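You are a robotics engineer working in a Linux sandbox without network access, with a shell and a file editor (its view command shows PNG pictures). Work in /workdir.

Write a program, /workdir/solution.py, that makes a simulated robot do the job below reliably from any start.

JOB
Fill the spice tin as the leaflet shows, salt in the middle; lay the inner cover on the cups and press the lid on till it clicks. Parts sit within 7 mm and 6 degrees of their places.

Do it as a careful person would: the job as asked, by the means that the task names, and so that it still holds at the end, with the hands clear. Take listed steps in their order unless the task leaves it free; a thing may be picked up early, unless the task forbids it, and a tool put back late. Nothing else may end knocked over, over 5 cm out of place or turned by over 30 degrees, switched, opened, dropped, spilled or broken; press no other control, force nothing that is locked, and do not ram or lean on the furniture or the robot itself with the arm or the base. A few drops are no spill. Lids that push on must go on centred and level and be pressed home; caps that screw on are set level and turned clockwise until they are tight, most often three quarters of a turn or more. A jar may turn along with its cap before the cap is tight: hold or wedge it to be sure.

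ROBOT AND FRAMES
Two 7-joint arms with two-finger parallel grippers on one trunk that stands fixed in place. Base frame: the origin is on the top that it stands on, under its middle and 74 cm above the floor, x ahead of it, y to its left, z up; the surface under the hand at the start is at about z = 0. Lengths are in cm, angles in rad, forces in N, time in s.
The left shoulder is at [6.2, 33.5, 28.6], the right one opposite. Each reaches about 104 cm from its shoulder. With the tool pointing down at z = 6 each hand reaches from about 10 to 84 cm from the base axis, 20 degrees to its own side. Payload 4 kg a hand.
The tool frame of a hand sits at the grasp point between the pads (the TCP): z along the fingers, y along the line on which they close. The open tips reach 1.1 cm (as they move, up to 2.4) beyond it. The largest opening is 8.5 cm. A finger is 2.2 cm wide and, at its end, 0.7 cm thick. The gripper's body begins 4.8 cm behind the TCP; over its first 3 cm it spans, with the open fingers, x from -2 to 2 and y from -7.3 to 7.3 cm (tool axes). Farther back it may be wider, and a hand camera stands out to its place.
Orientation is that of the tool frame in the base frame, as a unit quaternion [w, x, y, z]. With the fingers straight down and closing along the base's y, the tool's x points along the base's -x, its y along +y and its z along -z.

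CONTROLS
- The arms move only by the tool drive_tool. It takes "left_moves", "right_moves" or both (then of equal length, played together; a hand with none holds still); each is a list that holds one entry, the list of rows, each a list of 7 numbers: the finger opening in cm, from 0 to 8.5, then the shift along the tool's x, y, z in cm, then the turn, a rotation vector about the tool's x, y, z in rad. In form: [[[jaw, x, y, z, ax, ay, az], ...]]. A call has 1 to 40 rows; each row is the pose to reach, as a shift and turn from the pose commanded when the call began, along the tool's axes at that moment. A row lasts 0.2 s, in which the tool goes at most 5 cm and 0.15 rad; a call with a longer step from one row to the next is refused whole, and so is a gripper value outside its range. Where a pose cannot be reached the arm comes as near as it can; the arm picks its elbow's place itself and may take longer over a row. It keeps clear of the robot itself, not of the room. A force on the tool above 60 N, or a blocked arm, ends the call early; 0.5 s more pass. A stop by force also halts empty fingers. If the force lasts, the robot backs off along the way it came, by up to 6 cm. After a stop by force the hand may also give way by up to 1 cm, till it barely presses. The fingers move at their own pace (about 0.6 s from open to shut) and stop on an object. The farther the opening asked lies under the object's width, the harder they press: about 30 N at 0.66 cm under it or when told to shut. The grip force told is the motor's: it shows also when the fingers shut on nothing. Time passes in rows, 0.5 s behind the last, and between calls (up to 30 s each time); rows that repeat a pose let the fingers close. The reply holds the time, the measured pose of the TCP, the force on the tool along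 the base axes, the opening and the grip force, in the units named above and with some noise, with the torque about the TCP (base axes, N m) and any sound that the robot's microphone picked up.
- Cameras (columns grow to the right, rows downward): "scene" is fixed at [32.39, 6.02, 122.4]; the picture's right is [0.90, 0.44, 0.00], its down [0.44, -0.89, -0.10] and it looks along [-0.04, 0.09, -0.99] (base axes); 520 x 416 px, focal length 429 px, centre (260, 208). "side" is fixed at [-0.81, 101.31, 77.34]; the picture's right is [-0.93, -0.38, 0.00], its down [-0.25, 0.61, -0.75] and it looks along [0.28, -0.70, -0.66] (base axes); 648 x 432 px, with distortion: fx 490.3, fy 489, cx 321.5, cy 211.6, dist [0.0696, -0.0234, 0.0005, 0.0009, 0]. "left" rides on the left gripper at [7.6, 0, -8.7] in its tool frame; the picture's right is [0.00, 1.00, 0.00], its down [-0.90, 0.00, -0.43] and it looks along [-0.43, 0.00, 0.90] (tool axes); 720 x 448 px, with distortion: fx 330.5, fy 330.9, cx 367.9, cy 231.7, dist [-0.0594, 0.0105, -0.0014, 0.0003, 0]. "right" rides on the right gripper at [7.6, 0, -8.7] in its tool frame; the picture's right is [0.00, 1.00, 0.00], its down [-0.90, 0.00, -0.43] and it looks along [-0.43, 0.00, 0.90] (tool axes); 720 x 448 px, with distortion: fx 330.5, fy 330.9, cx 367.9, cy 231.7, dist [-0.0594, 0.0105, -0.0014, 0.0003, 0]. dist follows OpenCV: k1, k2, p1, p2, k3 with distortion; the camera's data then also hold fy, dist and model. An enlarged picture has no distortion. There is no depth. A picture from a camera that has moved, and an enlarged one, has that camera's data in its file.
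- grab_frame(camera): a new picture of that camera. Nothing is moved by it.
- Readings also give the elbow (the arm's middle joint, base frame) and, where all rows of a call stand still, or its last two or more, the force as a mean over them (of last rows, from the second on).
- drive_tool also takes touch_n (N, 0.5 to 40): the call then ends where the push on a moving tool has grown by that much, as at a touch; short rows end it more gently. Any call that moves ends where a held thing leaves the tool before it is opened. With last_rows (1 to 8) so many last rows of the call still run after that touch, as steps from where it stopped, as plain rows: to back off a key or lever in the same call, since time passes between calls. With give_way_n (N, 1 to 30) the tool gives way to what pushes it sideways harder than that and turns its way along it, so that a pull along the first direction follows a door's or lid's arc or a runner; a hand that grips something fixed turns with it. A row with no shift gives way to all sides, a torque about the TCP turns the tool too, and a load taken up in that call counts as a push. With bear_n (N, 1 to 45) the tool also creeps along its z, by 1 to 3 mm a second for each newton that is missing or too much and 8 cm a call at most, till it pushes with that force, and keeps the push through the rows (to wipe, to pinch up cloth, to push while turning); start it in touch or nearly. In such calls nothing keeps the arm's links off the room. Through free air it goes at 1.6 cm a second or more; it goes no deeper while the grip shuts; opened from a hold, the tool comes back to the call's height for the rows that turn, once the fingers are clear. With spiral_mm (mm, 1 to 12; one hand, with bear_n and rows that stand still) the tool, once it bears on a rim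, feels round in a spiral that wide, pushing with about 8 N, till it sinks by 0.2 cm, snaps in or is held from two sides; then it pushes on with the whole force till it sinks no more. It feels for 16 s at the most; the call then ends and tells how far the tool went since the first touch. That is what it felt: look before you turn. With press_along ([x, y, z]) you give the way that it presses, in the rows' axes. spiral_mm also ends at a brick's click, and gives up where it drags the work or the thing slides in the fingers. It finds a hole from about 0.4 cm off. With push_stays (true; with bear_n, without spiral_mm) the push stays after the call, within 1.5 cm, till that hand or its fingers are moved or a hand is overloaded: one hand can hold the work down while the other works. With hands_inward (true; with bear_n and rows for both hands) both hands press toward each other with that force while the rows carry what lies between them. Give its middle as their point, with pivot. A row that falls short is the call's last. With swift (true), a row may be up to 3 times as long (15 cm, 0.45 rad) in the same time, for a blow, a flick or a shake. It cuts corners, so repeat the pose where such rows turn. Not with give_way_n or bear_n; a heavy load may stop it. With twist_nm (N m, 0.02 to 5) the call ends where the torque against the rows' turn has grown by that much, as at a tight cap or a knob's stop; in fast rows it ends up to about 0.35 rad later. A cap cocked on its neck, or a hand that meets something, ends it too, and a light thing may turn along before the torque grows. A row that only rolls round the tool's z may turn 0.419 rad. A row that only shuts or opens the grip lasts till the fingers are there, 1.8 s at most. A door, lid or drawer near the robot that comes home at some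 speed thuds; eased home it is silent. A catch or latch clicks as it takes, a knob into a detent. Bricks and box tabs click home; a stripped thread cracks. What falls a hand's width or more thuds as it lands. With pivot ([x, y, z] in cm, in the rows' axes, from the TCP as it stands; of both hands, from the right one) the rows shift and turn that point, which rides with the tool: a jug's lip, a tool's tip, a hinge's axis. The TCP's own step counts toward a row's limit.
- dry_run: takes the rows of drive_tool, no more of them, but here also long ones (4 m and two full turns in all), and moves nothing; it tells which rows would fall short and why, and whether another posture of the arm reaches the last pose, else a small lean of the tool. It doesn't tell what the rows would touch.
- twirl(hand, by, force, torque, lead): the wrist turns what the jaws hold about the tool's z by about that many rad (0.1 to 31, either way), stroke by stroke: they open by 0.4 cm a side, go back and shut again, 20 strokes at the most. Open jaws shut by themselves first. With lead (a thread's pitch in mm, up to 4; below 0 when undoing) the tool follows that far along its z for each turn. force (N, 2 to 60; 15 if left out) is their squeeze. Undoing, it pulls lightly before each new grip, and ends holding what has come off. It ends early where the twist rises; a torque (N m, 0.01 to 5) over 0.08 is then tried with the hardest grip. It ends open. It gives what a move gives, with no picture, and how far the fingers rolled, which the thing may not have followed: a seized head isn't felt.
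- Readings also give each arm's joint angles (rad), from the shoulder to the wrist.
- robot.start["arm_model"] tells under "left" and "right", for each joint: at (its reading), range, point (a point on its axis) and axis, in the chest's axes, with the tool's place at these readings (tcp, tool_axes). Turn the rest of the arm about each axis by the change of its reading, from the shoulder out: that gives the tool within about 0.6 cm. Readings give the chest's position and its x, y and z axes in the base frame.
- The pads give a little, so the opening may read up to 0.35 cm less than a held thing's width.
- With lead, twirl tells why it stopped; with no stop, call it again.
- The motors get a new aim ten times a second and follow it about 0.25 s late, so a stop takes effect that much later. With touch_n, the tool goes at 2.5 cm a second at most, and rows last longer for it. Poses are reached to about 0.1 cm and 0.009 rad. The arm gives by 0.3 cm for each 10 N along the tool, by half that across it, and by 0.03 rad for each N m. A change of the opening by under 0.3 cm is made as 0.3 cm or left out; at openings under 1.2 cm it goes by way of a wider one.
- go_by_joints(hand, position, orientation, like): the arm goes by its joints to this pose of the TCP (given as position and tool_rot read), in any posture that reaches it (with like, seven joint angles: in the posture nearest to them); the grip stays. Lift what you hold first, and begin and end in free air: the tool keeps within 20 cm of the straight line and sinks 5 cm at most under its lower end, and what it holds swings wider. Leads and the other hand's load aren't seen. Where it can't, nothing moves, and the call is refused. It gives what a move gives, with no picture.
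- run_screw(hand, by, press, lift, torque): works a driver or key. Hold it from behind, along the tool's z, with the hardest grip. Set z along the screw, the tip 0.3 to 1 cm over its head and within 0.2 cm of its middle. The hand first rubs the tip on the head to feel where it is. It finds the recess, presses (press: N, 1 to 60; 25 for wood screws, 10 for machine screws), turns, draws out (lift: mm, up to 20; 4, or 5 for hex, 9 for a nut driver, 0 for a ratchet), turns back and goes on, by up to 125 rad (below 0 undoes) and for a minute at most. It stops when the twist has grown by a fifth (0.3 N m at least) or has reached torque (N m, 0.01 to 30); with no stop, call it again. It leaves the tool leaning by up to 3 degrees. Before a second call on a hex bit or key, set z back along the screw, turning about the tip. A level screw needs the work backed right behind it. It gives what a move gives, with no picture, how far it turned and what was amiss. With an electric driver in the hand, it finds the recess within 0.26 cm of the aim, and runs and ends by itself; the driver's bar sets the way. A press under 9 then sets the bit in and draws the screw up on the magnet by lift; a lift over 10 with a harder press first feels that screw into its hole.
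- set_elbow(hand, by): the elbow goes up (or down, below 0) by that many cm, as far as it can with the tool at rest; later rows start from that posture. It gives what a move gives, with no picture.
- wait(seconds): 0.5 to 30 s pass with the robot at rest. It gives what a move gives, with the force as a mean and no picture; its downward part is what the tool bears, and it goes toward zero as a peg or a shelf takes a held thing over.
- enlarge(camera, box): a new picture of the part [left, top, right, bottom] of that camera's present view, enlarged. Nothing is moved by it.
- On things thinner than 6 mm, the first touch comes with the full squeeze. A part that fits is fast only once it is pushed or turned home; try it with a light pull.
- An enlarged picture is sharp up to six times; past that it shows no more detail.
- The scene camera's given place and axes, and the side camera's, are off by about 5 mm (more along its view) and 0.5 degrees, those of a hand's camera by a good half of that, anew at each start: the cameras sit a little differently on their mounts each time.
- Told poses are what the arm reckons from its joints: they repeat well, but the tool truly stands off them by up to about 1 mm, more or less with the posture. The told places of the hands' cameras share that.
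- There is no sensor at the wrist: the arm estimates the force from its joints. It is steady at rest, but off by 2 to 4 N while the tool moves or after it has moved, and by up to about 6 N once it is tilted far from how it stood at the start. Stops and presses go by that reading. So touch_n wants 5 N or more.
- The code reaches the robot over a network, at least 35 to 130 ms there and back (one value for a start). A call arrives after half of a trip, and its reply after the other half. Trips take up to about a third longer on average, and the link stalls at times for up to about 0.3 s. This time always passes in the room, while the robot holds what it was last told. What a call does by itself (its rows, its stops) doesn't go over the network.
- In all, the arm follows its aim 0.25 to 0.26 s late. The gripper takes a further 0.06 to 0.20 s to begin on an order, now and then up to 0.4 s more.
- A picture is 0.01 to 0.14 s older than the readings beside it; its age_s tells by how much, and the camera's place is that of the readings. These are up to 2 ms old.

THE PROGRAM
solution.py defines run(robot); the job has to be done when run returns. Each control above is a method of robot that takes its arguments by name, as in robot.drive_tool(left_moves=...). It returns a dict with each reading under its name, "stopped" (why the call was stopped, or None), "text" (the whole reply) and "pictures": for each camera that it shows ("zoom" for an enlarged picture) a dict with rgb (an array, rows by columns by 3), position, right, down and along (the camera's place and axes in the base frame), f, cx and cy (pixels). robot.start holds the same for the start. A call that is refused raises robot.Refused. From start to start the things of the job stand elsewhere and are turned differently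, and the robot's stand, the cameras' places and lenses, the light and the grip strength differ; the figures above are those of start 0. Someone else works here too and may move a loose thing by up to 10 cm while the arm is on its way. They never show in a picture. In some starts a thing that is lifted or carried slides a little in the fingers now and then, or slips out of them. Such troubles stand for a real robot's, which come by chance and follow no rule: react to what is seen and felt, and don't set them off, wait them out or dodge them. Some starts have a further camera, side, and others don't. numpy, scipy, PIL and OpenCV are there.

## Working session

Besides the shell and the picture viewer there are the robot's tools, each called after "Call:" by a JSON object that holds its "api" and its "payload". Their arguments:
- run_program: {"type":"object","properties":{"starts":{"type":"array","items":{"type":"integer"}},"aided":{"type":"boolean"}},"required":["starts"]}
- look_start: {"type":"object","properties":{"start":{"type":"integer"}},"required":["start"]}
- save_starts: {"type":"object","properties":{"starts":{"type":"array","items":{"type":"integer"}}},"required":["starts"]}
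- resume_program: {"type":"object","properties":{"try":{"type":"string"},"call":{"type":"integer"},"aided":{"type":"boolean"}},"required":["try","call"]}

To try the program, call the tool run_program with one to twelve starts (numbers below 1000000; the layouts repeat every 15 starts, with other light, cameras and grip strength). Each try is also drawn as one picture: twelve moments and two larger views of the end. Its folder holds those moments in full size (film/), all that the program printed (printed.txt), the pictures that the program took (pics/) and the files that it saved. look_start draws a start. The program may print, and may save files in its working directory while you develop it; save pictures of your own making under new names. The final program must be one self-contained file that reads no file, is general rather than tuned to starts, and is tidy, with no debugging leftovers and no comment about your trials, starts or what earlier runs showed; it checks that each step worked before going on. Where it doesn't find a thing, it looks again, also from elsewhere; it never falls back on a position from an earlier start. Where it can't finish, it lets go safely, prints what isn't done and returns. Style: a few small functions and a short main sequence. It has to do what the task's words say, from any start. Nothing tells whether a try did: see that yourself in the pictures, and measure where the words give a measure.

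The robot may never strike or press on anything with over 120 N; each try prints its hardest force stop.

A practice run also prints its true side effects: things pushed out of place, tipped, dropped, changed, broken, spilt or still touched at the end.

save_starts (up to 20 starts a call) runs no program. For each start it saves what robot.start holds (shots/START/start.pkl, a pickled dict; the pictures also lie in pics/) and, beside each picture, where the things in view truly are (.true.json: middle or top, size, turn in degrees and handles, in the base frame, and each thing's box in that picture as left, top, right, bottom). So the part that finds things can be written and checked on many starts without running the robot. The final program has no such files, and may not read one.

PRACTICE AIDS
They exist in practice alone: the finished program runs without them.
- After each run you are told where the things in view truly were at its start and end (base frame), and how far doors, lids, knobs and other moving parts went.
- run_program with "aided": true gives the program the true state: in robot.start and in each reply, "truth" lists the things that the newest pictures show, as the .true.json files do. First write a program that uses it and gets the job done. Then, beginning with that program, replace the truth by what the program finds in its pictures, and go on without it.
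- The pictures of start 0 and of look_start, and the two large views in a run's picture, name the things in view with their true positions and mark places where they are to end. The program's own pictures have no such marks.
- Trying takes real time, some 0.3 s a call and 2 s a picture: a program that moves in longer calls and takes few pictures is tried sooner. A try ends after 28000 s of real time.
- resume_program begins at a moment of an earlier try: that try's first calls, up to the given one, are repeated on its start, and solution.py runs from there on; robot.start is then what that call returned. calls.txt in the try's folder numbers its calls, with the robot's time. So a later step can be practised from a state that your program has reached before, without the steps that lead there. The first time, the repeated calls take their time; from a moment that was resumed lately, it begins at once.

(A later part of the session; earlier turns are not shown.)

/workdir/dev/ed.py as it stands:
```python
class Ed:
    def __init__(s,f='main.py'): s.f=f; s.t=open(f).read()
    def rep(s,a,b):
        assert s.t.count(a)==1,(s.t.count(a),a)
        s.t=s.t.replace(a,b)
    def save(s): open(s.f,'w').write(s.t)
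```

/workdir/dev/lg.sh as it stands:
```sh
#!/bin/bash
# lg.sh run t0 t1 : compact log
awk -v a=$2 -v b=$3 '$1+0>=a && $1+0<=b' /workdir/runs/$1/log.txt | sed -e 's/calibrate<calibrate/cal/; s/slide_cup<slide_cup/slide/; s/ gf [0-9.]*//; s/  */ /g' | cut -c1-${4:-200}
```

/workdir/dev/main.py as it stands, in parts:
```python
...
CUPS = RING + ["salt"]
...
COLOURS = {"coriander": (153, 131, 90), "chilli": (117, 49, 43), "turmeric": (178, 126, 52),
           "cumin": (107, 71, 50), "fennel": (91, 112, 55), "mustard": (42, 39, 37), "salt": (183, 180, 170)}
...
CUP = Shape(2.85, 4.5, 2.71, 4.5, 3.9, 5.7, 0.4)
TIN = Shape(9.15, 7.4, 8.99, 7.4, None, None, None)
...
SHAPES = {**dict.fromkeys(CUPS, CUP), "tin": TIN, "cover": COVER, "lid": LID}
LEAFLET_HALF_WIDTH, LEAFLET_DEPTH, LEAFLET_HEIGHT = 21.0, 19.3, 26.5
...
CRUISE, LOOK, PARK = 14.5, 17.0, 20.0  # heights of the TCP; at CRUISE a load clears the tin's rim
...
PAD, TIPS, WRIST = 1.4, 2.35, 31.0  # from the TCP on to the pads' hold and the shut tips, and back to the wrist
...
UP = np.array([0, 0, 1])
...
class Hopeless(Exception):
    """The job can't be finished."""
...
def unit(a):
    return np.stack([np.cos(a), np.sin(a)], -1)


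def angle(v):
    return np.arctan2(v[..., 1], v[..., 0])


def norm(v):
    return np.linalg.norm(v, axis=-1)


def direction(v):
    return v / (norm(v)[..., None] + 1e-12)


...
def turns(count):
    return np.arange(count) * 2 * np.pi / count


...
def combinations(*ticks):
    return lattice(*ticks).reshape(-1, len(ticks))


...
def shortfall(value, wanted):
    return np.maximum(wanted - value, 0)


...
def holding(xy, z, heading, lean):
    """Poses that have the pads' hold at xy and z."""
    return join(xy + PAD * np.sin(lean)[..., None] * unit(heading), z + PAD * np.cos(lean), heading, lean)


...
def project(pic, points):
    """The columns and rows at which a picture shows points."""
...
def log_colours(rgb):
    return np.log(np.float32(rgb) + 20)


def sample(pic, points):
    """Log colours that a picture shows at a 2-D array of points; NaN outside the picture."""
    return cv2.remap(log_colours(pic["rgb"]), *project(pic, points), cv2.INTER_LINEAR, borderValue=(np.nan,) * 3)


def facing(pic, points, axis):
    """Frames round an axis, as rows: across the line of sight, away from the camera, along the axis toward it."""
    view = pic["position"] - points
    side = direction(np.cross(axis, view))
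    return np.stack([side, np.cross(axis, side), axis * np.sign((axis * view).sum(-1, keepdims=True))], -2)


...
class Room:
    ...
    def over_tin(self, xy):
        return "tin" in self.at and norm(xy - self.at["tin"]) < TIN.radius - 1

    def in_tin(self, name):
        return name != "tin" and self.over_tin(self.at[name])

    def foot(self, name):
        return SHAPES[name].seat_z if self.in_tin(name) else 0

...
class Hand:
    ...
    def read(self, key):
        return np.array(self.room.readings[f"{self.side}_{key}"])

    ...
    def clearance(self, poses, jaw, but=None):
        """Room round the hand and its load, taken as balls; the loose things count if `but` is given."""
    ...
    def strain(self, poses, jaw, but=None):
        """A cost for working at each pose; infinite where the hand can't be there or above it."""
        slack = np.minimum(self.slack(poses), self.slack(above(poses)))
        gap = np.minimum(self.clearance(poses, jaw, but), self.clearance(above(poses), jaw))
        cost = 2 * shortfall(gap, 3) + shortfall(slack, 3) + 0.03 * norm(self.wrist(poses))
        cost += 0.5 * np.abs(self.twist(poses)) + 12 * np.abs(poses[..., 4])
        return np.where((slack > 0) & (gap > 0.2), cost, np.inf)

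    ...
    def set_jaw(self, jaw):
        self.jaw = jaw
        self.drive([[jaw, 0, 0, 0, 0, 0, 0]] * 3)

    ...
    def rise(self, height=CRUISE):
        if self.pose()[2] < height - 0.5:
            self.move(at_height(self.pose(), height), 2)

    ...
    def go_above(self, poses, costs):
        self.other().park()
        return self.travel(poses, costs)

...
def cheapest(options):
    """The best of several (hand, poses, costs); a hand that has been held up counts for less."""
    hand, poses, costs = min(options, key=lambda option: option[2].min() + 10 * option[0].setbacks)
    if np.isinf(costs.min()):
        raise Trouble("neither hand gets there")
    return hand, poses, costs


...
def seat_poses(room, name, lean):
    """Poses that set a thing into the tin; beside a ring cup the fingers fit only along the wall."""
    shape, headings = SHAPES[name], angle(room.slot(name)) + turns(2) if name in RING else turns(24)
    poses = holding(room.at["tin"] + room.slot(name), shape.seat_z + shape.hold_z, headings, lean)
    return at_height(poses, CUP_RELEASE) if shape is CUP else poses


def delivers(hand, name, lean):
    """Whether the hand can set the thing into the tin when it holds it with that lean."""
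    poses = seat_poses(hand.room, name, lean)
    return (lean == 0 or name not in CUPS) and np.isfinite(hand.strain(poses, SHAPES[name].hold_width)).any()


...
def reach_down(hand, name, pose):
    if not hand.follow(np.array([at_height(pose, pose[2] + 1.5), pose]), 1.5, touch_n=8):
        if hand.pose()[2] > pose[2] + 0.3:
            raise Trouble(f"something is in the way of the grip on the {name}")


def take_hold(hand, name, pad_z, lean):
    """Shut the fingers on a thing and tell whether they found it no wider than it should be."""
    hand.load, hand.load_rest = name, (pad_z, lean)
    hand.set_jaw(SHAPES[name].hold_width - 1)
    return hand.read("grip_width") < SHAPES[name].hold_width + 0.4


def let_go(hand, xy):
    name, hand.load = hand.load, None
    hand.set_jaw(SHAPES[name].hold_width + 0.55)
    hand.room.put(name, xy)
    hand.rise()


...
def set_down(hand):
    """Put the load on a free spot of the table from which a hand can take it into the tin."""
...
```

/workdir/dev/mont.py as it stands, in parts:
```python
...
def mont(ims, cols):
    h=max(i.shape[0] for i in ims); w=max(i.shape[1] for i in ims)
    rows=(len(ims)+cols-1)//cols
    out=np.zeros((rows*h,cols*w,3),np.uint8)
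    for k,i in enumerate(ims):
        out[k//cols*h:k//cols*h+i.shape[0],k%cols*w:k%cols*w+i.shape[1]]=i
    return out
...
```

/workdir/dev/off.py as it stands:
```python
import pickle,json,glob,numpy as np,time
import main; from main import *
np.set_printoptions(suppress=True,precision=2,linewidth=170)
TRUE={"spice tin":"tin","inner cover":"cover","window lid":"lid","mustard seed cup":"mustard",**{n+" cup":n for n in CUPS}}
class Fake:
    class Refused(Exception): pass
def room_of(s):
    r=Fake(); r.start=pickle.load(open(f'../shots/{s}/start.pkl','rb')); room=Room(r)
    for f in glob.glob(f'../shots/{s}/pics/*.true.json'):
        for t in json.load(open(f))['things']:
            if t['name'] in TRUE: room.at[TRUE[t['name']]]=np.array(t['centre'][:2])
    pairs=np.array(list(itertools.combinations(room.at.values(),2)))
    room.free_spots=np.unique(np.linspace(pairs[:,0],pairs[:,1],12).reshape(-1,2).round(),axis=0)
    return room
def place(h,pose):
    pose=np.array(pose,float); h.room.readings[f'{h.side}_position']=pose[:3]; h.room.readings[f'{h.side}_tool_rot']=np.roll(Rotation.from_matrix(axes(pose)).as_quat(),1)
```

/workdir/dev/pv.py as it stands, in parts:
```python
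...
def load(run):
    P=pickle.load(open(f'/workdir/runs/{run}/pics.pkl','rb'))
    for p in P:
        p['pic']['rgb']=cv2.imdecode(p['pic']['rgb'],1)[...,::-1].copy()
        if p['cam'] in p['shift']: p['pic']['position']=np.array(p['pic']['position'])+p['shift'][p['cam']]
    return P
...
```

View /workdir/dev/m2.png

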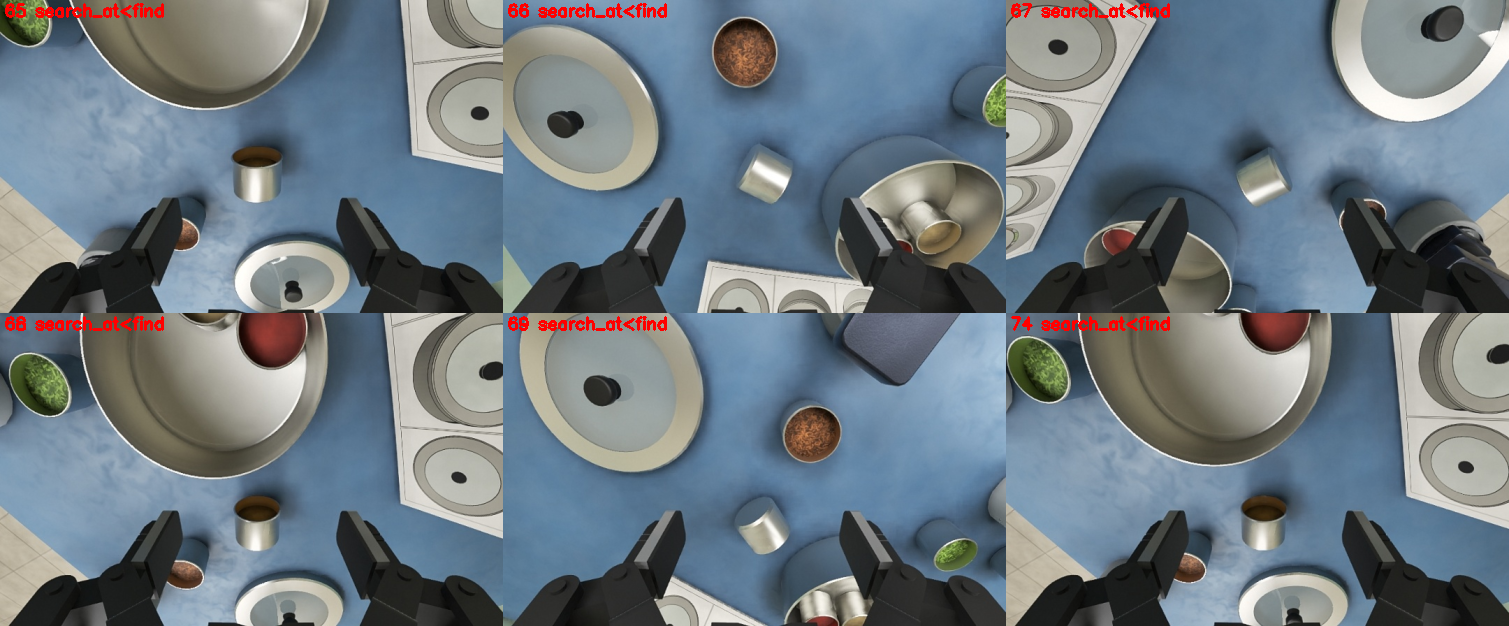

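View /workdir/dev/m1.png

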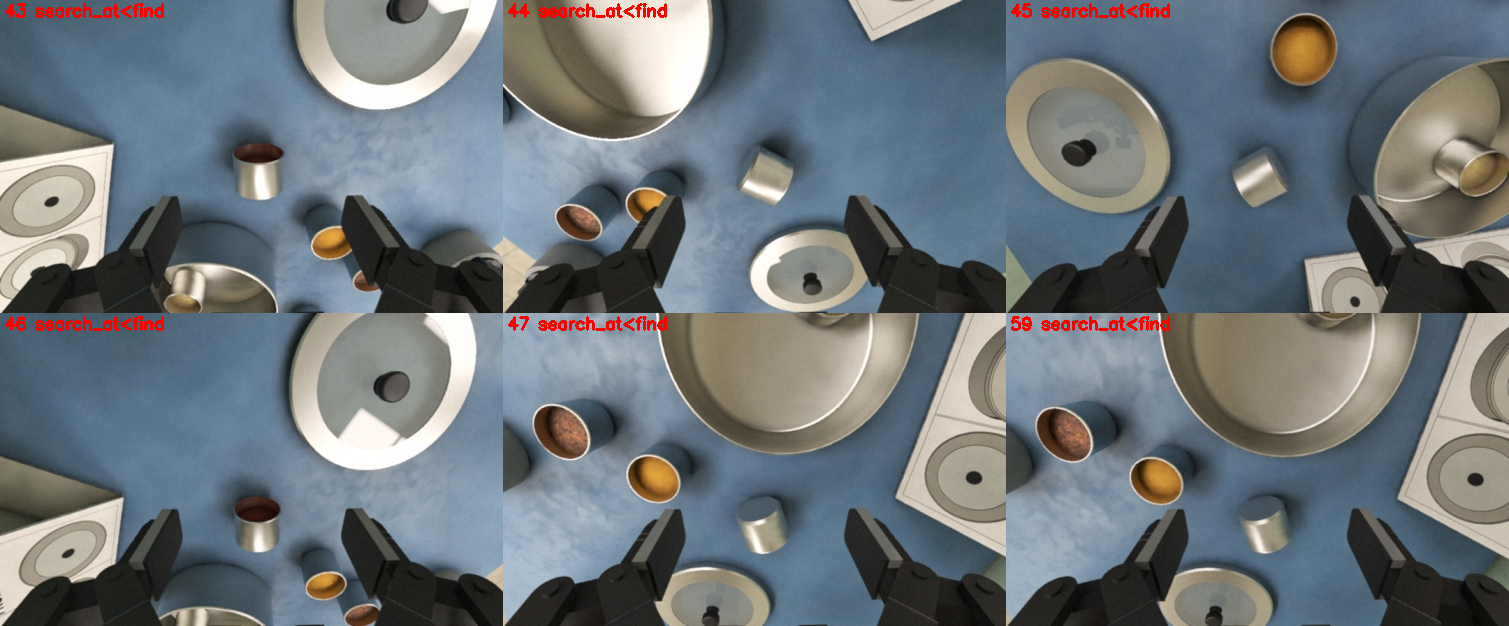

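```bash
cd /workdir/dev; cat > t4.py <<'E'
import sys
from off import *; from pv import load, mont, Image
P=load('026_start49'); ims=[]
for k,p in enumerate(P):
    if p['clock']<165: continue
    u,v=project(p['pic'],np.array([[39.8,40.1,2.3]])); h,w=p['pic']['rgb'].shape[:2]
    if 30<u[0]<w-30 and 30<v[0]<h-30 and len(ims)<18:
        s=60 if p['cam']=='scene' else 150
        i=cv2.resize(cv2.getRectSubPix(p['pic']['rgb'],(s,s),(float(u[0]),float(v[0]))),(250,250),interpolation=cv2.INTER_CUBIC); cv2.putText(i,f"{k} {p['cam']} {p['clock']:.0f}",(4,16),0,0.55,(255,0,0),2); ims.append(i)
Image.fromarray(mont(ims,6)).save('m1.png')
print(P[30]['truth']['chilli'], P[30]['truth']['tin'])
E
python3 t4.py; ./lg.sh 026_start51 596 690 210 | grep -v FIT | head -40
```

```text
{'name': 'chilli cup', 'centre': [39.8, 40.1, 2.3], 'size': [5.7, 5.7, 4.5], 'yaw': 103.0, 'tilt': 180, 'foot_top_z': [0.0, 4.5]} {'name': 'spice tin', 'centre': [31.4, 19.5, 3.7], 'size': [18.3, 18.3, 7.4], 'yaw': -90.0, 'tilt': 0, 'foot_top_z': [0.0, 7.4]}
 598.6 #341 rescue<rescue left [27.57 24.11 14.49 0.58 0.5 ] w 7.32 F [1.7 1.6 0.7] q [ 0. 0.4 -0. 2.1 -0.3 1. -0.4] el 1 
 603.3 #342 rescue<rescue left [27.53 24.17 4.3 0.58 0.5 ] w 7.32 F [-0.3 0.1 0.4] q [-0. 0.7 -0. 2.2 -0.4 0.7 -0.3] el 1 
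 603.3 HOLD fennel [27.53 24.17 4.3 0.58 0.5 ] rest 3.40 -1.00
 609.3 #343 rescue<rescue left [27.57 24.28 4.42 0.58 0.49] w 6.16 F [0. 3.5 3.9] q [-0. 0.7 -0. 2.2 -0.4 0.7 -0.3] el 2 
 610.9 #344 let_go<rescue<rescue left [27.54 24.16 4.41 0.58 0.5 ] w 6.33 F [ 1.3 -0.4 1.7] q [-0. 0.7 -0. 2.2 -0.4 0.7 -0.3] el 2 
 613.3 #345 let_go<rescue<rescue left [27.56 24.19 14.45 0.58 0.5 ] w 6.33 F [ 2. 0.4 -0.3] q [ 0. 0.4 -0. 2.1 -0.3 1.1 -0.4] el 1 
 613.3 #346 pic 94 scene find
 617.2 #348 search_at<find left [30.4 25.63 17.07 0.52 -0. ] w 8.53 F [ 1.1 0.8 -1.9] q [ 0.3 0.1 -0. 2.3 0. 0.8 -0.8] el 1 
 617.2 #349 pic 95 left search_at<find
 621.9 #351 search_at<find left [27.46 20.52 16.99 2.09 0. ] w 8.53 F [ 0.6 0.8 -1.3] q [ 0.5 0.1 -0. 2.3 0. 0.8 -2.6] el 1 
 621.9 #352 pic 96 left search_at<find
 627.1 #354 search_at<find left [26.79 19.39 16.94 0.26 0.01] w 8.53 F [ 1.5 1. -0.6] q [ 0.4 0.1 -0.2 2.3 0. 0.8 -0.9] el 1 
 631.5 #355 search_at<find left [26.02 18.21 17.02 -1.57 -0. ] w 8.53 F [ 0.8 2.2 -1.5] q [ 0.3 0.1 -0.3 2.3 0. 0.8 0.9] el 2 
 631.5 #356 pic 97 left search_at<find
 631.5 LIE fennel [26.08 22.88 3.02 0.78 0.63 0.04] tilt 88 match 0.68 true [26.0, 22.7, 3.2] tilt 90
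 642.2 #358 search_at<find left [33.13 29.96 17.04 0.79 -0. ] w 8.53 F [ 1.4 -0.9 -0.6] q [ 0.2 0.1 0.1 2.2 -0. 0.8 -0.9] el 0 
 642.2 #359 pic 98 left search_at<find
 646.4 #361 search_at<find left [27.19 22.02 17.12 -0.65 0. ] w 8.53 F [ 1.7 1.4 -0.8] q [ 0.3 0.1 -0.2 2.3 0. 0.8 0.2] el 1 
 650.1 #362 search_at<find left [21.04 14.2 17.04 -2.1 0. ] w 8.53 F [ 2.1 2.5 -0.6] q [ 0.4 0.1 -0.5 2.3 0. 0.8 1.2] el 2 
 650.1 #363 pic 99 left search_at<find
 650.1 LIE fennel [26.12 22.91 2.98 0.78 0.62 0.07] tilt 86 match 0.65 true [26.0, 22.7, 3.2] tilt 90
 650.1 RESCUE fennel [26.12 22.91 2.98 0.78 0.62 0.07] [0.78 0.62 0.07] true [26.0, 22.7, 3.2] tilt 90
 662.4 #365 rescue<rescue left [24.6 19.59 15.81 -0.71 0.23] w 7.32 F [ 1.1 0.1 -1.1] q [ 0.4 0.2 -0.2 2.2 0.1 0.9 -0. ] el 2 
 666.0 #366 rescue<rescue left [27.6 24.09 14.41 0.68 0.5 ] w 7.32 F [-0.1 -0.5 1. ] q [ 0.1 0.4 0.1 2.2 -0.4 1. -0.4] el -1 
 670.7 #367 rescue<rescue left [27.39 23.96 4.42 0.67 0.5 ] w 7.32 F [ 0.7 -2.5 4.5] q [ 0. 0.6 0.1 2.3 -0.5 0.7 -0.2] el -1 
 670.7 HOLD fennel [27.39 23.96 4.42 0.67 0.5 ] rest 3.40 -1.00
 676.6 #368 rescue<rescue left [27.49 24.02 4.45 0.67 0.5 ] w 6.08 F [0.1 2. 6.2] q [ 0. 0.6 0.1 2.2 -0.5 0.7 -0.2] el -0 
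 679.2 #369 rescue<rescue left [27.42 23.99 17.12 0.68 0.5 ] w 6.12 F [ 1.5 0.2 -5.8] q [ 0.1 0.3 0.1 2.1 -0.4 1.1 -0.4] el -1 
 684.5 #371 set_down<rescue<rescue left [11.89 12.99 14.52 0.01 -1.01] w 4.72 F [ 2. 2.6 -3.4] q [ 2.4 0.6 0. 2.4 0.7 1.1 -3.1] el 0 
 684.5 TROUBLE set_down<rescue<rescue the fennel is not in the fingers
 684.5 #372 pic 100 scene find
 689.6 #374 search_at<find left [16.86 12.89 17.02 0. -0. ] w 8.53 F [ 2.7 0.8 -0.2] q [ 1.5 0. 0.4 2.4 -0. 0.8 -1.1] el 0 
 689.6 #375 pic 101 left search_at<find
```

View /workdir/dev/m1.png

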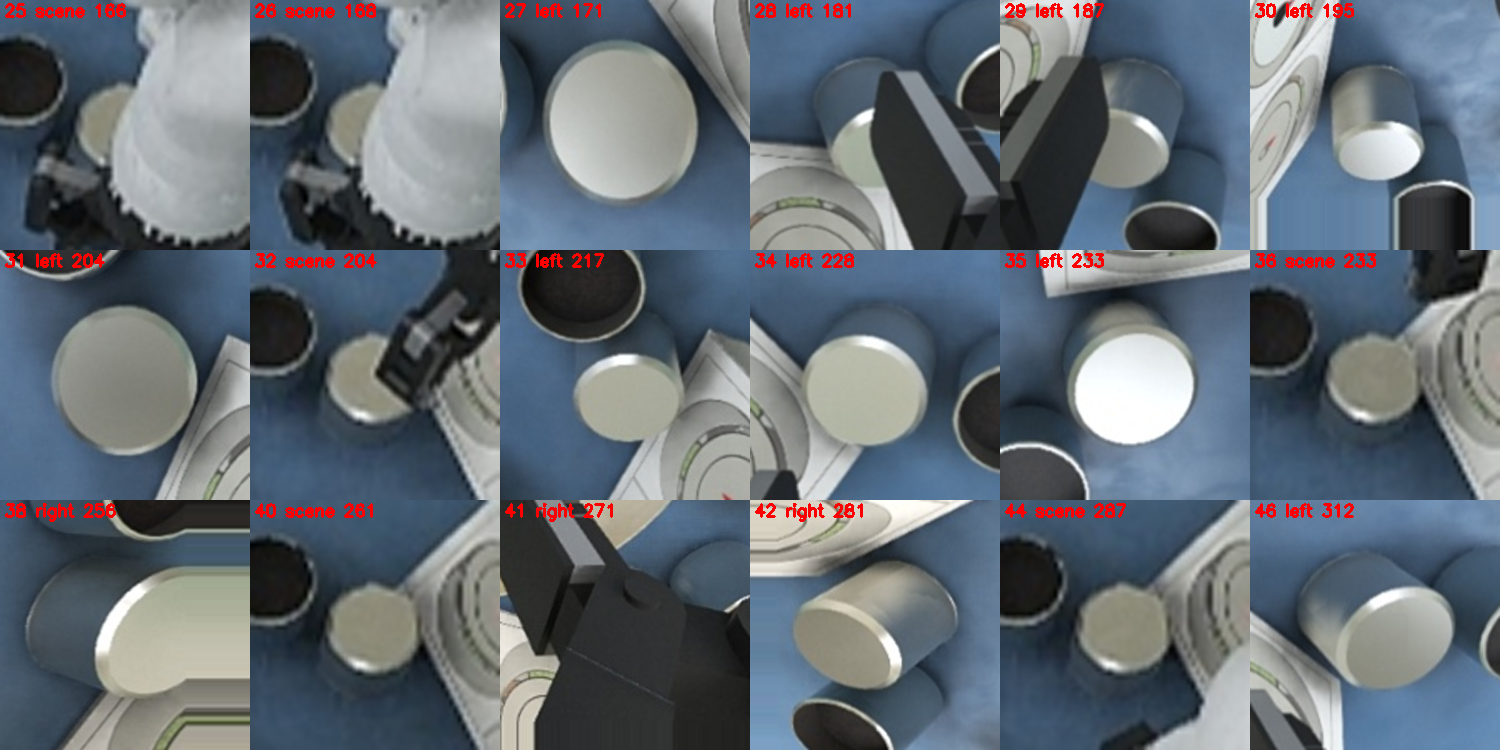

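```bash
cd /workdir/dev; cat > ends.py <<'E'
import re,sys
from off import *; from pv import load, mont, Image
cases=[]
for run in sys.argv[1:]:
    P=load(run); last=None; seen=set()
    for l in open(f'../runs/{run}/log.txt'):
        m=re.search(r'#\d+ pic (\d+)',l)
        if m: last=int(m[1])
        m=re.search(r'RESCUE (\w+) \[([^\]]*)\] (None|\[[^\]]*\])',l)
        if m and m[1] in CUPS:
            lie=np.array(m[2].split(),float); lie[3:]=direction(lie[3:])
            key=(m[1],tuple((lie[:2]//6)),round(abs(lie[3])*2), np.sign(lie[3]*lie[4]))
            if key in seen: continue
            seen.add(key)
            cases.append(dict(run=run,name=m[1],lie=lie,top=m[3],pics=[p['pic'] for p in P[last-4:last+1] if p['cam']!='scene'],truth=P[last]['truth']))
pickle.dump(cases,open('ends.pkl','wb')); print(len(cases))
E
python3 ends.py 025_start45 025_start47 025_start50 026_start46 026_start48 026_start51
cat > t5.py <<'E'
from off import *; from pv import mont, Image
C=pickle.load(open('ends.pkl','rb')); ims=[]
for k,c in enumerate(C):
    lie=c['lie']; out=[]
    for axis in (lie[3:],-lie[3:]):
        mouth=lie[:3]+2.25*axis
        pic=max(c['pics'],key=lambda p:direction(p['position']-mouth)@axis); cos=direction(pic['position']-mouth)@axis
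        disc=np.linspace(0.5,2.1,5)[:,None,None]*unit(turns(24))
        col=sample(pic,mouth+disc@facing(pic,mouth,axis)[:2]).reshape(-1,3)
        m=np.exp(np.nanmedian(col,0))-20
        out.append(f"cos {cos:.2f} {m.round()}")
        u,v=project(pic,lie[None,:3]); i=cv2.resize(cv2.getRectSubPix(pic['rgb'],(120,120),(float(u[0]),float(v[0]))),(130,130)); cv2.putText(i,f"{k}",(2,14),0,0.5,(255,0,0),2); ims.append(i)
    print(k,c['run'][4:],c['name'],'z %.1f'%lie[2],'None' if c['top']=='None' else 'top',out)
Image.fromarray(mont(ims,12)).save('m1.png')
E
python3 t5.py
```

```text
21
0 start50 chilli z 2.6 top ['cos 0.58 [79. 35. 30.]', 'cos 0.52 [51. 61. 67.]']
1 start50 turmeric z 2.6 top ['cos 0.59 [110.  71.  33.]', 'cos 0.52 [50. 59. 65.]']
2 start50 cumin z 2.6 top ['cos 0.60 [81. 51. 33.]', 'cos 0.51 [48. 58. 63.]']
3 start50 fennel z 2.6 top ['cos 0.57 [28. 32. 11.]', 'cos 0.11 [ 78.  90. 102.]']
4 start50 mustard z 7.1 None ['cos 0.98 [98. 69. 32.]', 'cos -0.32 [157. 110.  46.]']
5 start50 mustard z 2.2 None ['cos 0.98 [186. 172. 157.]', 'cos -0.79 [43. 52. 59.]']
6 start50 mustard z 2.6 top ['cos 0.65 [18. 14. 13.]', 'cos 0.50 [51. 59. 63.]']
7 start50 salt z 2.6 top ['cos 0.59 [124. 113. 101.]', 'cos 0.52 [49. 58. 63.]']
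8 start46 chilli z 7.0 top ['cos 0.98 [113.  46.  40.]', 'cos 0.05 [78. 68. 45.]']
9 start46 turmeric z 3.0 None ['cos 0.59 [52. 36. 13.]', 'cos 0.51 [ 81. 100. 120.]']
10 start46 turmeric z 2.6 None ['cos 0.59 [50. 35. 12.]', 'cos 0.41 [ 77.  96. 112.]']
11 start46 turmeric z 2.6 None ['cos 0.61 [82. 60. 27.]', 'cos 0.48 [60. 78. 93.]']
12 start48 coriander z 3.0 top ['cos 0.60 [86. 70. 47.]', 'cos 0.51 [56. 70. 78.]']
13 start48 chilli z 3.0 None ['cos 0.60 [52. 66. 75.]', 'cos 0.49 [181. 171. 154.]']
14 start48 chilli z 2.6 None ['cos 0.59 [47. 20. 15.]', 'cos 0.48 [ 74.  89. 100.]']
15 start48 cumin z 3.1 top ['cos 0.59 [26. 14.  7.]', 'cos 0.52 [84. 87. 76.]']
16 start51 chilli z 9.8 top ['cos 0.86 [108.  44.  39.]', 'cos -0.72 [138. 132. 117.]']
17 start51 cumin z 9.7 top ['cos 0.78 [92. 57. 36.]', 'cos -0.71 [ 67.  88. 108.]']
18 start51 fennel z 3.0 top ['cos 0.61 [23. 27. 10.]', 'cos 0.51 [95. 93. 78.]']
19 start51 fennel z 3.0 top ['cos 0.61 [23. 28. 13.]', 'cos 0.54 [116. 109.  91.]']
20 start51 fennel z 7.3 None ['cos 0.61 [98. 73. 60.]', 'cos 0.65 [69. 42. 25.]']
```

View /workdir/dev/m1.png

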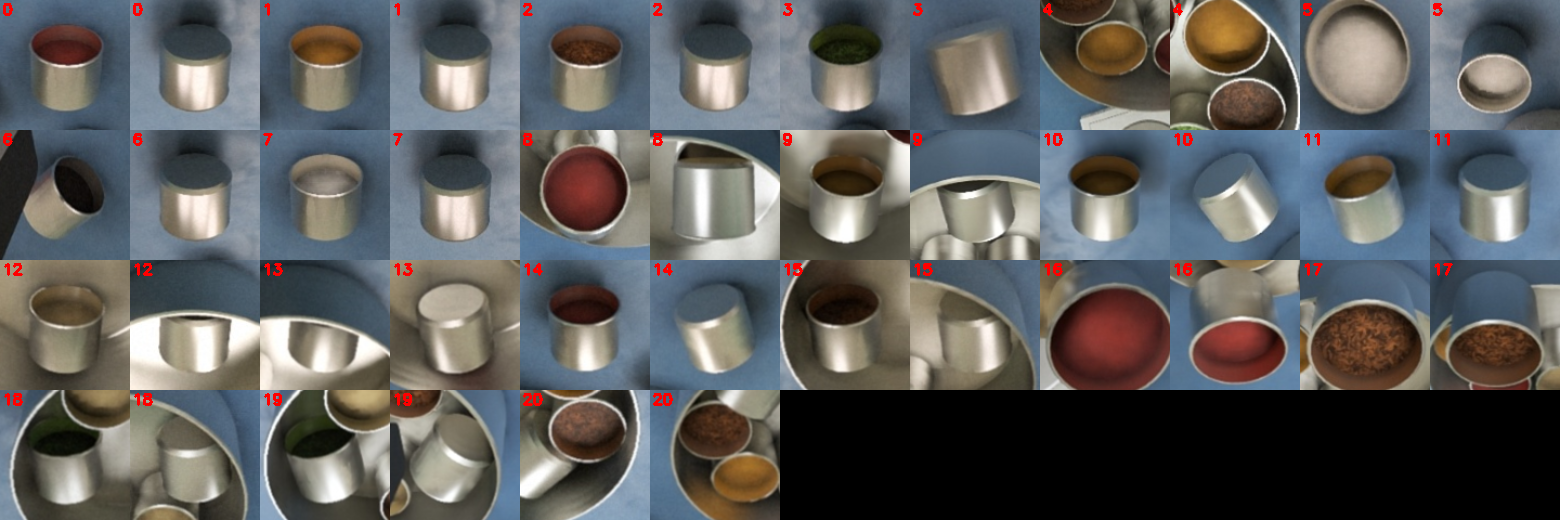

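```bash
cd /workdir/dev; cat > t6.py <<'E'
from off import *
C=pickle.load(open('ends.pkl','rb'))
def tone(c): return np.concatenate([np.diff(c),0.25*c.mean(-1,keepdims=True)],-1)
def tone_at(pic,mouth,axis):
    disc=np.linspace(0.5,2.1,5)[:,None,None]*unit(turns(24))
    col=sample(pic,mouth+disc@facing(pic,mouth,axis)[:2]).reshape(-1,3)
    return tone(col[np.argsort(col.sum(1))][40:108].mean(0))
for k,c in enumerate(C):
    lie=c['lie']; out=[]
    shades=tone(log_colours(np.linspace(0.2,1.1,10)[:,None]*COLOURS[c['name']]))
    for axis in (lie[3:],-lie[3:]):
        mouth=lie[:3]+2.25*axis
        out.append(np.array([norm(tone_at(p,mouth,axis)-shades).min() for p in c['pics'] if direction(p['position']-mouth)@axis>0.35]))
    print(k,c['run'][4:],c['name'],'z %.1f'%lie[2],*out)
E
python3 t6.py; grep -h "pick_up" ../runs/022*/log.txt | grep -v -E "pic |FIT" | awk '{for(i=1;i<=NF;i++) if($i=="w" && $(i+1)>5 && $(i+1)<6.2) print $(i+1)}' | sort -n | uniq -c
```

```text
0 start50 chilli z 2.6 [0.09] [0.56]
1 start50 turmeric z 2.6 [0.11] [0.59]
2 start50 cumin z 2.6 [0.02] [0.43]
3 start50 fennel z 2.6 [0.11] []
4 start50 mustard z 7.1 [0.49 0.47 0.51 0.53] []
5 start50 mustard z 2.2 [ nan  nan 0.29 0.29 0.28] []
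6 start50 mustard z 2.6 [0.02 0.06 0.05] [0.19]
7 start50 salt z 2.6 [0.09 0.08] [0.17]
8 start46 chilli z 7.0 [0.01 0.02] []
9 start46 turmeric z 3.0 [0.05] [0.69]
10 start46 turmeric z 2.6 [0.05 0.05] [0.7]
11 start46 turmeric z 2.6 [0.13] [0.71]
12 start48 coriander z 3.0 [0.05 0.03] [0.43]
13 start48 chilli z 3.0 [0.63] [0.59 0.55]
14 start48 chilli z 2.6 [0.16 0.09] [0.62]
15 start48 cumin z 3.1 [0.14] [0.32 0.39]
16 start51 chilli z 9.8 [0.2  0.02 0.01 0.01 0.04] []
17 start51 cumin z 9.7 [0.07 0.11 0.06 0.05 0.09] []
18 start51 fennel z 3.0 [0.06] [0.35 0.39]
19 start51 fennel z 3.0 [0.03] [0.38 0.35]
20 start51 fennel z 7.3 [0.46] [0.51 0.49 0.48 0.48]
      9 5.59
     20 5.6
      6 5.61
     20 5.62
     20 5.63
     10 5.64
      6 5.65
      8 5.66
     20 5.67
     41 5.68
     22 5.7
```

```bash
cd /workdir/dev; cp main.py main_v4.py; cat > e1.py <<'E'
from ed import Ed
e=Ed()
e.rep('''def spice_at(pic, mouth, axis=UP):
    """The spice whose colour shows in a cup's mouth, or None."""
    def tone(colour):
        return np.r_[np.diff(colour), 0.25 * np.mean(colour)]
    disc = np.linspace(0.5, 2.1, 5)[:, None, None] * unit(turns(24))
    colours = sample(pic, mouth + disc @ facing(pic, mouth, axis)[:2]).reshape(-1, 3)
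    seen = tone(colours[np.argsort(colours.sum(1))][40:108].mean(0))
    misfit = {name: norm(seen - tone(log_colours(colour))) for name, colour in COLOURS.items()}
    name = min(misfit, key=misfit.get)
    return name if misfit[name] < 0.25 else None
''','''def colour_misfit(pic, mouth, axis, colours):
    """How unlike each of these colours the inside of a cup's mouth is; hue counts for more than brightness."""
    disc = np.linspace(0.5, 2.1, 5)[:, None, None] * unit(turns(24))
    seen = sample(pic, mouth + disc @ facing(pic, mouth, axis)[:2]).reshape(-1, 3)
    offsets = seen[np.argsort(seen.sum(1))][40:108].mean(0) - log_colours(colours)
    return np.nan_to_num(np.hypot(norm(np.diff(offsets)), 0.25 * offsets.mean(1)), nan=1)


def spice_at(pic, mouth):
    """The spice whose colour shows in an upright cup's mouth, or None."""
    misfit = colour_misfit(pic, mouth, UP, list(COLOURS.values()))
    return list(COLOURS)[misfit.argmin()] if misfit.min() < 0.25 else None
''')
e.rep('''    """The way that a fallen cup's mouth points, or None if its spice shows at neither end."""
    def views(axis):
        mouth = lie[:3] + CUP.edge_z / 2 * axis
        return sum(direction(pic["position"] - mouth) @ axis > 0.35 and spice_at(pic, mouth, axis) == name
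                   for pic in pics)
    axis = max((lie[3:], -lie[3:]), key=views)
    return axis if views(axis) else None
''','''    """The way that a fallen cup's mouth points, or None if its spice, in light or shade, shows at neither end."""
    def misfit(axis):
        mouth, shades = lie[:3] + CUP.edge_z / 2 * axis, np.linspace(0.2, 1.1, 10)[:, None] * COLOURS[name]
        return min((colour_misfit(pic, mouth, axis, shades).min() for pic in pics
                    if direction(pic["position"] - mouth) @ axis > 0.35), default=1)
    axis = min((lie[3:], -lie[3:]), key=misfit)
    return axis if misfit(axis) < 0.16 else None
''')
e.rep('''        self.at, self.lost, self.fallen, self.free_spots = {}, set(SHAPES), {}, None
''','''        self.at, self.lost, self.fallen, self.grips_tried, self.free_spots = {}, set(SHAPES), {}, [], None
''')
e.rep('''            else:
                moved = not self.in_tin(name) and norm(seen[name] - self.at[name]) > 2
''','''            elif name == "salt" and self.lost:  # a cup that has fallen on its head looks like the salt
                news = False
            else:
                moved = not self.in_tin(name) and norm(seen[name] - self.at[name]) > 2
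''')
e.rep('''        # What is held, where its foot is in the tool frame, and the pads' height and the lean that set it down.
        self.load = self.load_offset = self.load_rest = None
''','''        self.load = self.hold = self.load_offset = None  # what is held, how, and where its foot is in the tool frame
''')
e.rep('''self.read("grip_width") < SHAPES[self.load].hold_width - 0.5):''','''self.read("grip_width") < self.hold.width - 0.5):''')
e.rep('''LEAFLET_HALF_WIDTH, LEAFLET_DEPTH, LEAFLET_HEIGHT = 21.0, 19.3, 26.5
''','''LEAFLET_HALF_WIDTH, LEAFLET_DEPTH, LEAFLET_HEIGHT = 21.0, 19.3, 26.5

# How a thing is held: its width between the pads, and the pads' height and the lean that set it on the table.
Hold = namedtuple("Hold", "width z lean")
''')
e.rep('''def take_hold(hand, name, pad_z, lean):
    """Shut the fingers on a thing and tell whether they found it no wider than it should be."""
    hand.load, hand.load_rest = name, (pad_z, lean)
    hand.set_jaw(SHAPES[name].hold_width - 1)
    return hand.read("grip_width") < SHAPES[name].hold_width + 0.4
''','''def take_hold(hand, name, hold):
    """Shut the fingers on a thing and tell whether they found it no wider than it should be."""
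    hand.load, hand.hold = name, hold
    hand.set_jaw(hold.width - 1)
    return hand.read("grip_width") < hold.width + 0.25
''')
e.rep('''    hand.set_jaw(SHAPES[name].hold_width + 0.55)
''','''    hand.set_jaw(hand.hold.width + 0.55)
''')
e.rep('''    held = take_hold(hand, name, shape.hold_z, lean)
''','''    held = take_hold(hand, name, Hold(shape.hold_width, shape.hold_z, lean))
''')
e.rep('''hand.load_rest[0], turns(12), hand.load_rest[1])
    pose = hand.go_above(poses, hand.strain(poses, shape.hold_width + 1, name)''','''hand.hold.z, turns(12), hand.hold.lean)
    pose = hand.go_above(poses, hand.strain(poses, hand.hold.width + 1, name)''')
e.rep('''seat_poses(room, name, hand.load_rest[1])''','''seat_poses(room, name, hand.hold.lean)''')
e.rep('''delivers(hand, name, hand.load_rest[1])''','''delivers(hand, name, hand.hold.lean)''')
a=e.t.index('def righting_grips'); b=e.t.index('# ---------------------------------------------------------------- the job')
e.t=e.t[:a]+'''# ---------------------------------------------------------------- righting what has fallen
# Grips are rows of a pose, a Hold and a cost.

def side_grips(shape, lie, top, upright):
    """Grips across a fallen thing whose upper end points to `top`, to set it down upright or else on its side."""
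    holds = [shape.hold_z - 0.5, 2.0] if shape is CUP else [shape.hold_z]
    hold, heading, lean = combinations(holds, angle(top) + turns(24), np.linspace(-0.8, 0.8, 17)).T
    pads = lie[:3] + (hold - shape.edge_z / 2)[:, None] * top
    pitch, roll = np.arctan2(unit(heading) @ top[:2], top[2]), np.abs(unit(heading + np.pi / 2) @ top[:2])
    level = lean - pitch + (0 if upright else np.copysign(np.pi / 2, pitch))
    rest_lean = level.clip(-1.1, 0.8)
    tilt = np.abs(level - rest_lean)  # what is left for the thing to settle by itself
    rest_z = hold * np.cos(tilt) + shape.radius * np.sin(tilt) if upright else shape.radius
    cost = 60 * roll + 15 * np.abs(level) + 20 * tilt + (0 if upright else 45)
    details = np.broadcast_arrays(shape.hold_width, rest_z, rest_lean, cost)
    return np.column_stack([holding(pads[:, :2], pads[:, 2], heading, lean), *details])[(roll < 0.45) & (tilt < 0.5)]


def end_grips(lie):
    """Grips on the top of a lying cup's two ends, for when the fingers have no room at its sides."""
    return np.array([[*holding(lie[:2], lie[2] + high, heading, 0), CUP.height, CUP.radius + high, 0,
                      55 + 5 * high + 100 * lie[5]]
                     for high in (1.2, 2.2) for heading in angle(lie[3:]) + np.pi / 2 + turns(2)])


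def grips_on_fallen(room, name):
    """The grips that stand a fallen thing up, or lay a cup on the table where its mouth can be told from its foot."""
    shape, (lie, top) = SHAPES[name], room.fallen[name]
    lying, options = lie[5] < 0.35, []
    if top is not None and not (shape is CUP and lying and room.over_tin(lie[:2])):
        options.append(side_grips(shape, lie, top, upright=True))
    if shape is CUP:
        options += [side_grips(shape, lie, lie[3:], upright=False)] + [end_grips(lie)] * bool(lying)
    options = np.vstack(options)
    poses, jaws = options[:, :5], options[:, 5] + FINGER_ROOM
    for tried in room.grips_tried:
        options[:, 8] += 30 * (norm(poses[:, :3] - tried[:3]) < 4) * np.cos(poses[:, 3] - tried[3]) ** 2
    across = jaws[:, None] / 2 * unit(poses[:, 3] + np.pi / 2)
    inside = [norm(poses[:, :2] + side * across - room.at["tin"]) < TIN.radius for side in (-1, 1)]
    return options[(inside[0] == inside[1]) | (poses[:, 2] - TIPS > TIN.height)]  # never astride the tin's wall


def rescue(room, name):
    """Take a thing that has fallen askew, turn it level in the air and set it down on the table."""
    if room.clicked:
        raise Hopeless("the lid clicked, but is not seen in its place")
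    options, (lie, _) = grips_on_fallen(room, name), room.fallen.pop(name)
    poses, jaws, room.at[name], room.stirred = options[:, :5], options[:, 5] + FINGER_ROOM, lie[:2], True
    hand, poses, costs = cheapest([(hand, poses, options[:, 8] + hand.strain(poses, jaws) + 80 * shortfall(
        hand.clearance(poses, jaws, name), 0.4)) for hand in room.hands])
    hand.jaw = 8.5
    pose = hand.go_above(poses, costs)
    hold = Hold(*options[np.where(np.isfinite(costs), norm(poses - pose) + 1e-6 * costs, np.inf).argmin(), 5:8])
    room.grips_tried.append(pose)
    hand.set_jaw(hold.width + FINGER_ROOM)
    reach_down(hand, name, pose)
    if take_hold(hand, name, hold):
        hand.rise(CRUISE + SHAPES[name].radius * norm(lie[3:5]))
        set_down(hand)
    else:
        let_go(hand, lie[:2])
    room.lost.add(name)


'''+e.t[b:]
e.rep('''UPPER_ARM, FOREARM = 42.0, 31.4
''','''FINGER_ROOM = 1.2  # how much wider than a fallen thing the fingers open
UPPER_ARM, FOREARM = 42.0, 31.4
''')
e.save()
E
python3 e1.py; grep -n "def clearance" -A 18 main.py; grep -h "pick_up" ../runs/022*/log.txt | grep -v -E "pic |FIT" | awk '{for(i=1;i<=NF;i++) if($i=="w" && $(i+1)<3.3) print $(i+1)}' | sort -n | uniq -c
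```

```text
491:    def clearance(self, poses, jaw, but=None):
492-        """Room round the hand and its load, taken as balls; the loose things count if `but` is given."""
493-        half = [(0.7, jaw / 2 + 0.35, 1.4, 0.6), (-0.7, jaw / 2 + 0.35, 1.4, 0.6), (0, jaw / 2 + 1, -1.5, 1.3),
494-                (0, 5.3, -5.5, 2.2), (5, 2.5, -17, 3)]
495-        balls = np.array(half + [(x, -y, z, r) for x, y, z, r in half] +
496-                         [(0, 0, -8, 4), (8.3, 0, -10, 2.5), (0, 0, -16, 4.7), (0, 0, -23, 4.7), (0, 0, -WRIST, 4.7)])
497-        points = poses[..., None, :3] + np.einsum("...ij,bj->...bi", axes(poses), balls[:, :3])
498-        gap = np.where(points[..., 2] > balls[:, 3] + 0.3, self.room.gap_to_fixtures(points), 0)
499-        if but:
500-            gap = np.minimum(gap, self.room.gap_to_things(points, but))
501-        gap = (gap - balls[:, 3]).min(-1)
502-        if self.load:
503-            shape = SHAPES[self.load]
504-            edge = join(poses[..., None, :2] + shape.radius * unit(turns(12)), poses[..., 2:3] - shape.hold_z - PAD)
505-            gap = np.minimum(gap, self.room.gap_to_fixtures(edge).min(-1) - 0.5)
506-        return gap
507-
508-    def strain(self, poses, jaw, but=None):
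509-        """A cost for working at each pose; infinite where the hand can't be there or above it."""
      1 0.84
      1 0.92
      1 1.71
      1 1.72
      1 1.79
      2 1.84
     10 1.85
      2 1.86
      3 1.87
      3 1.88
      1 2.72
      6 2.75
      3 2.76
     17 2.77
```

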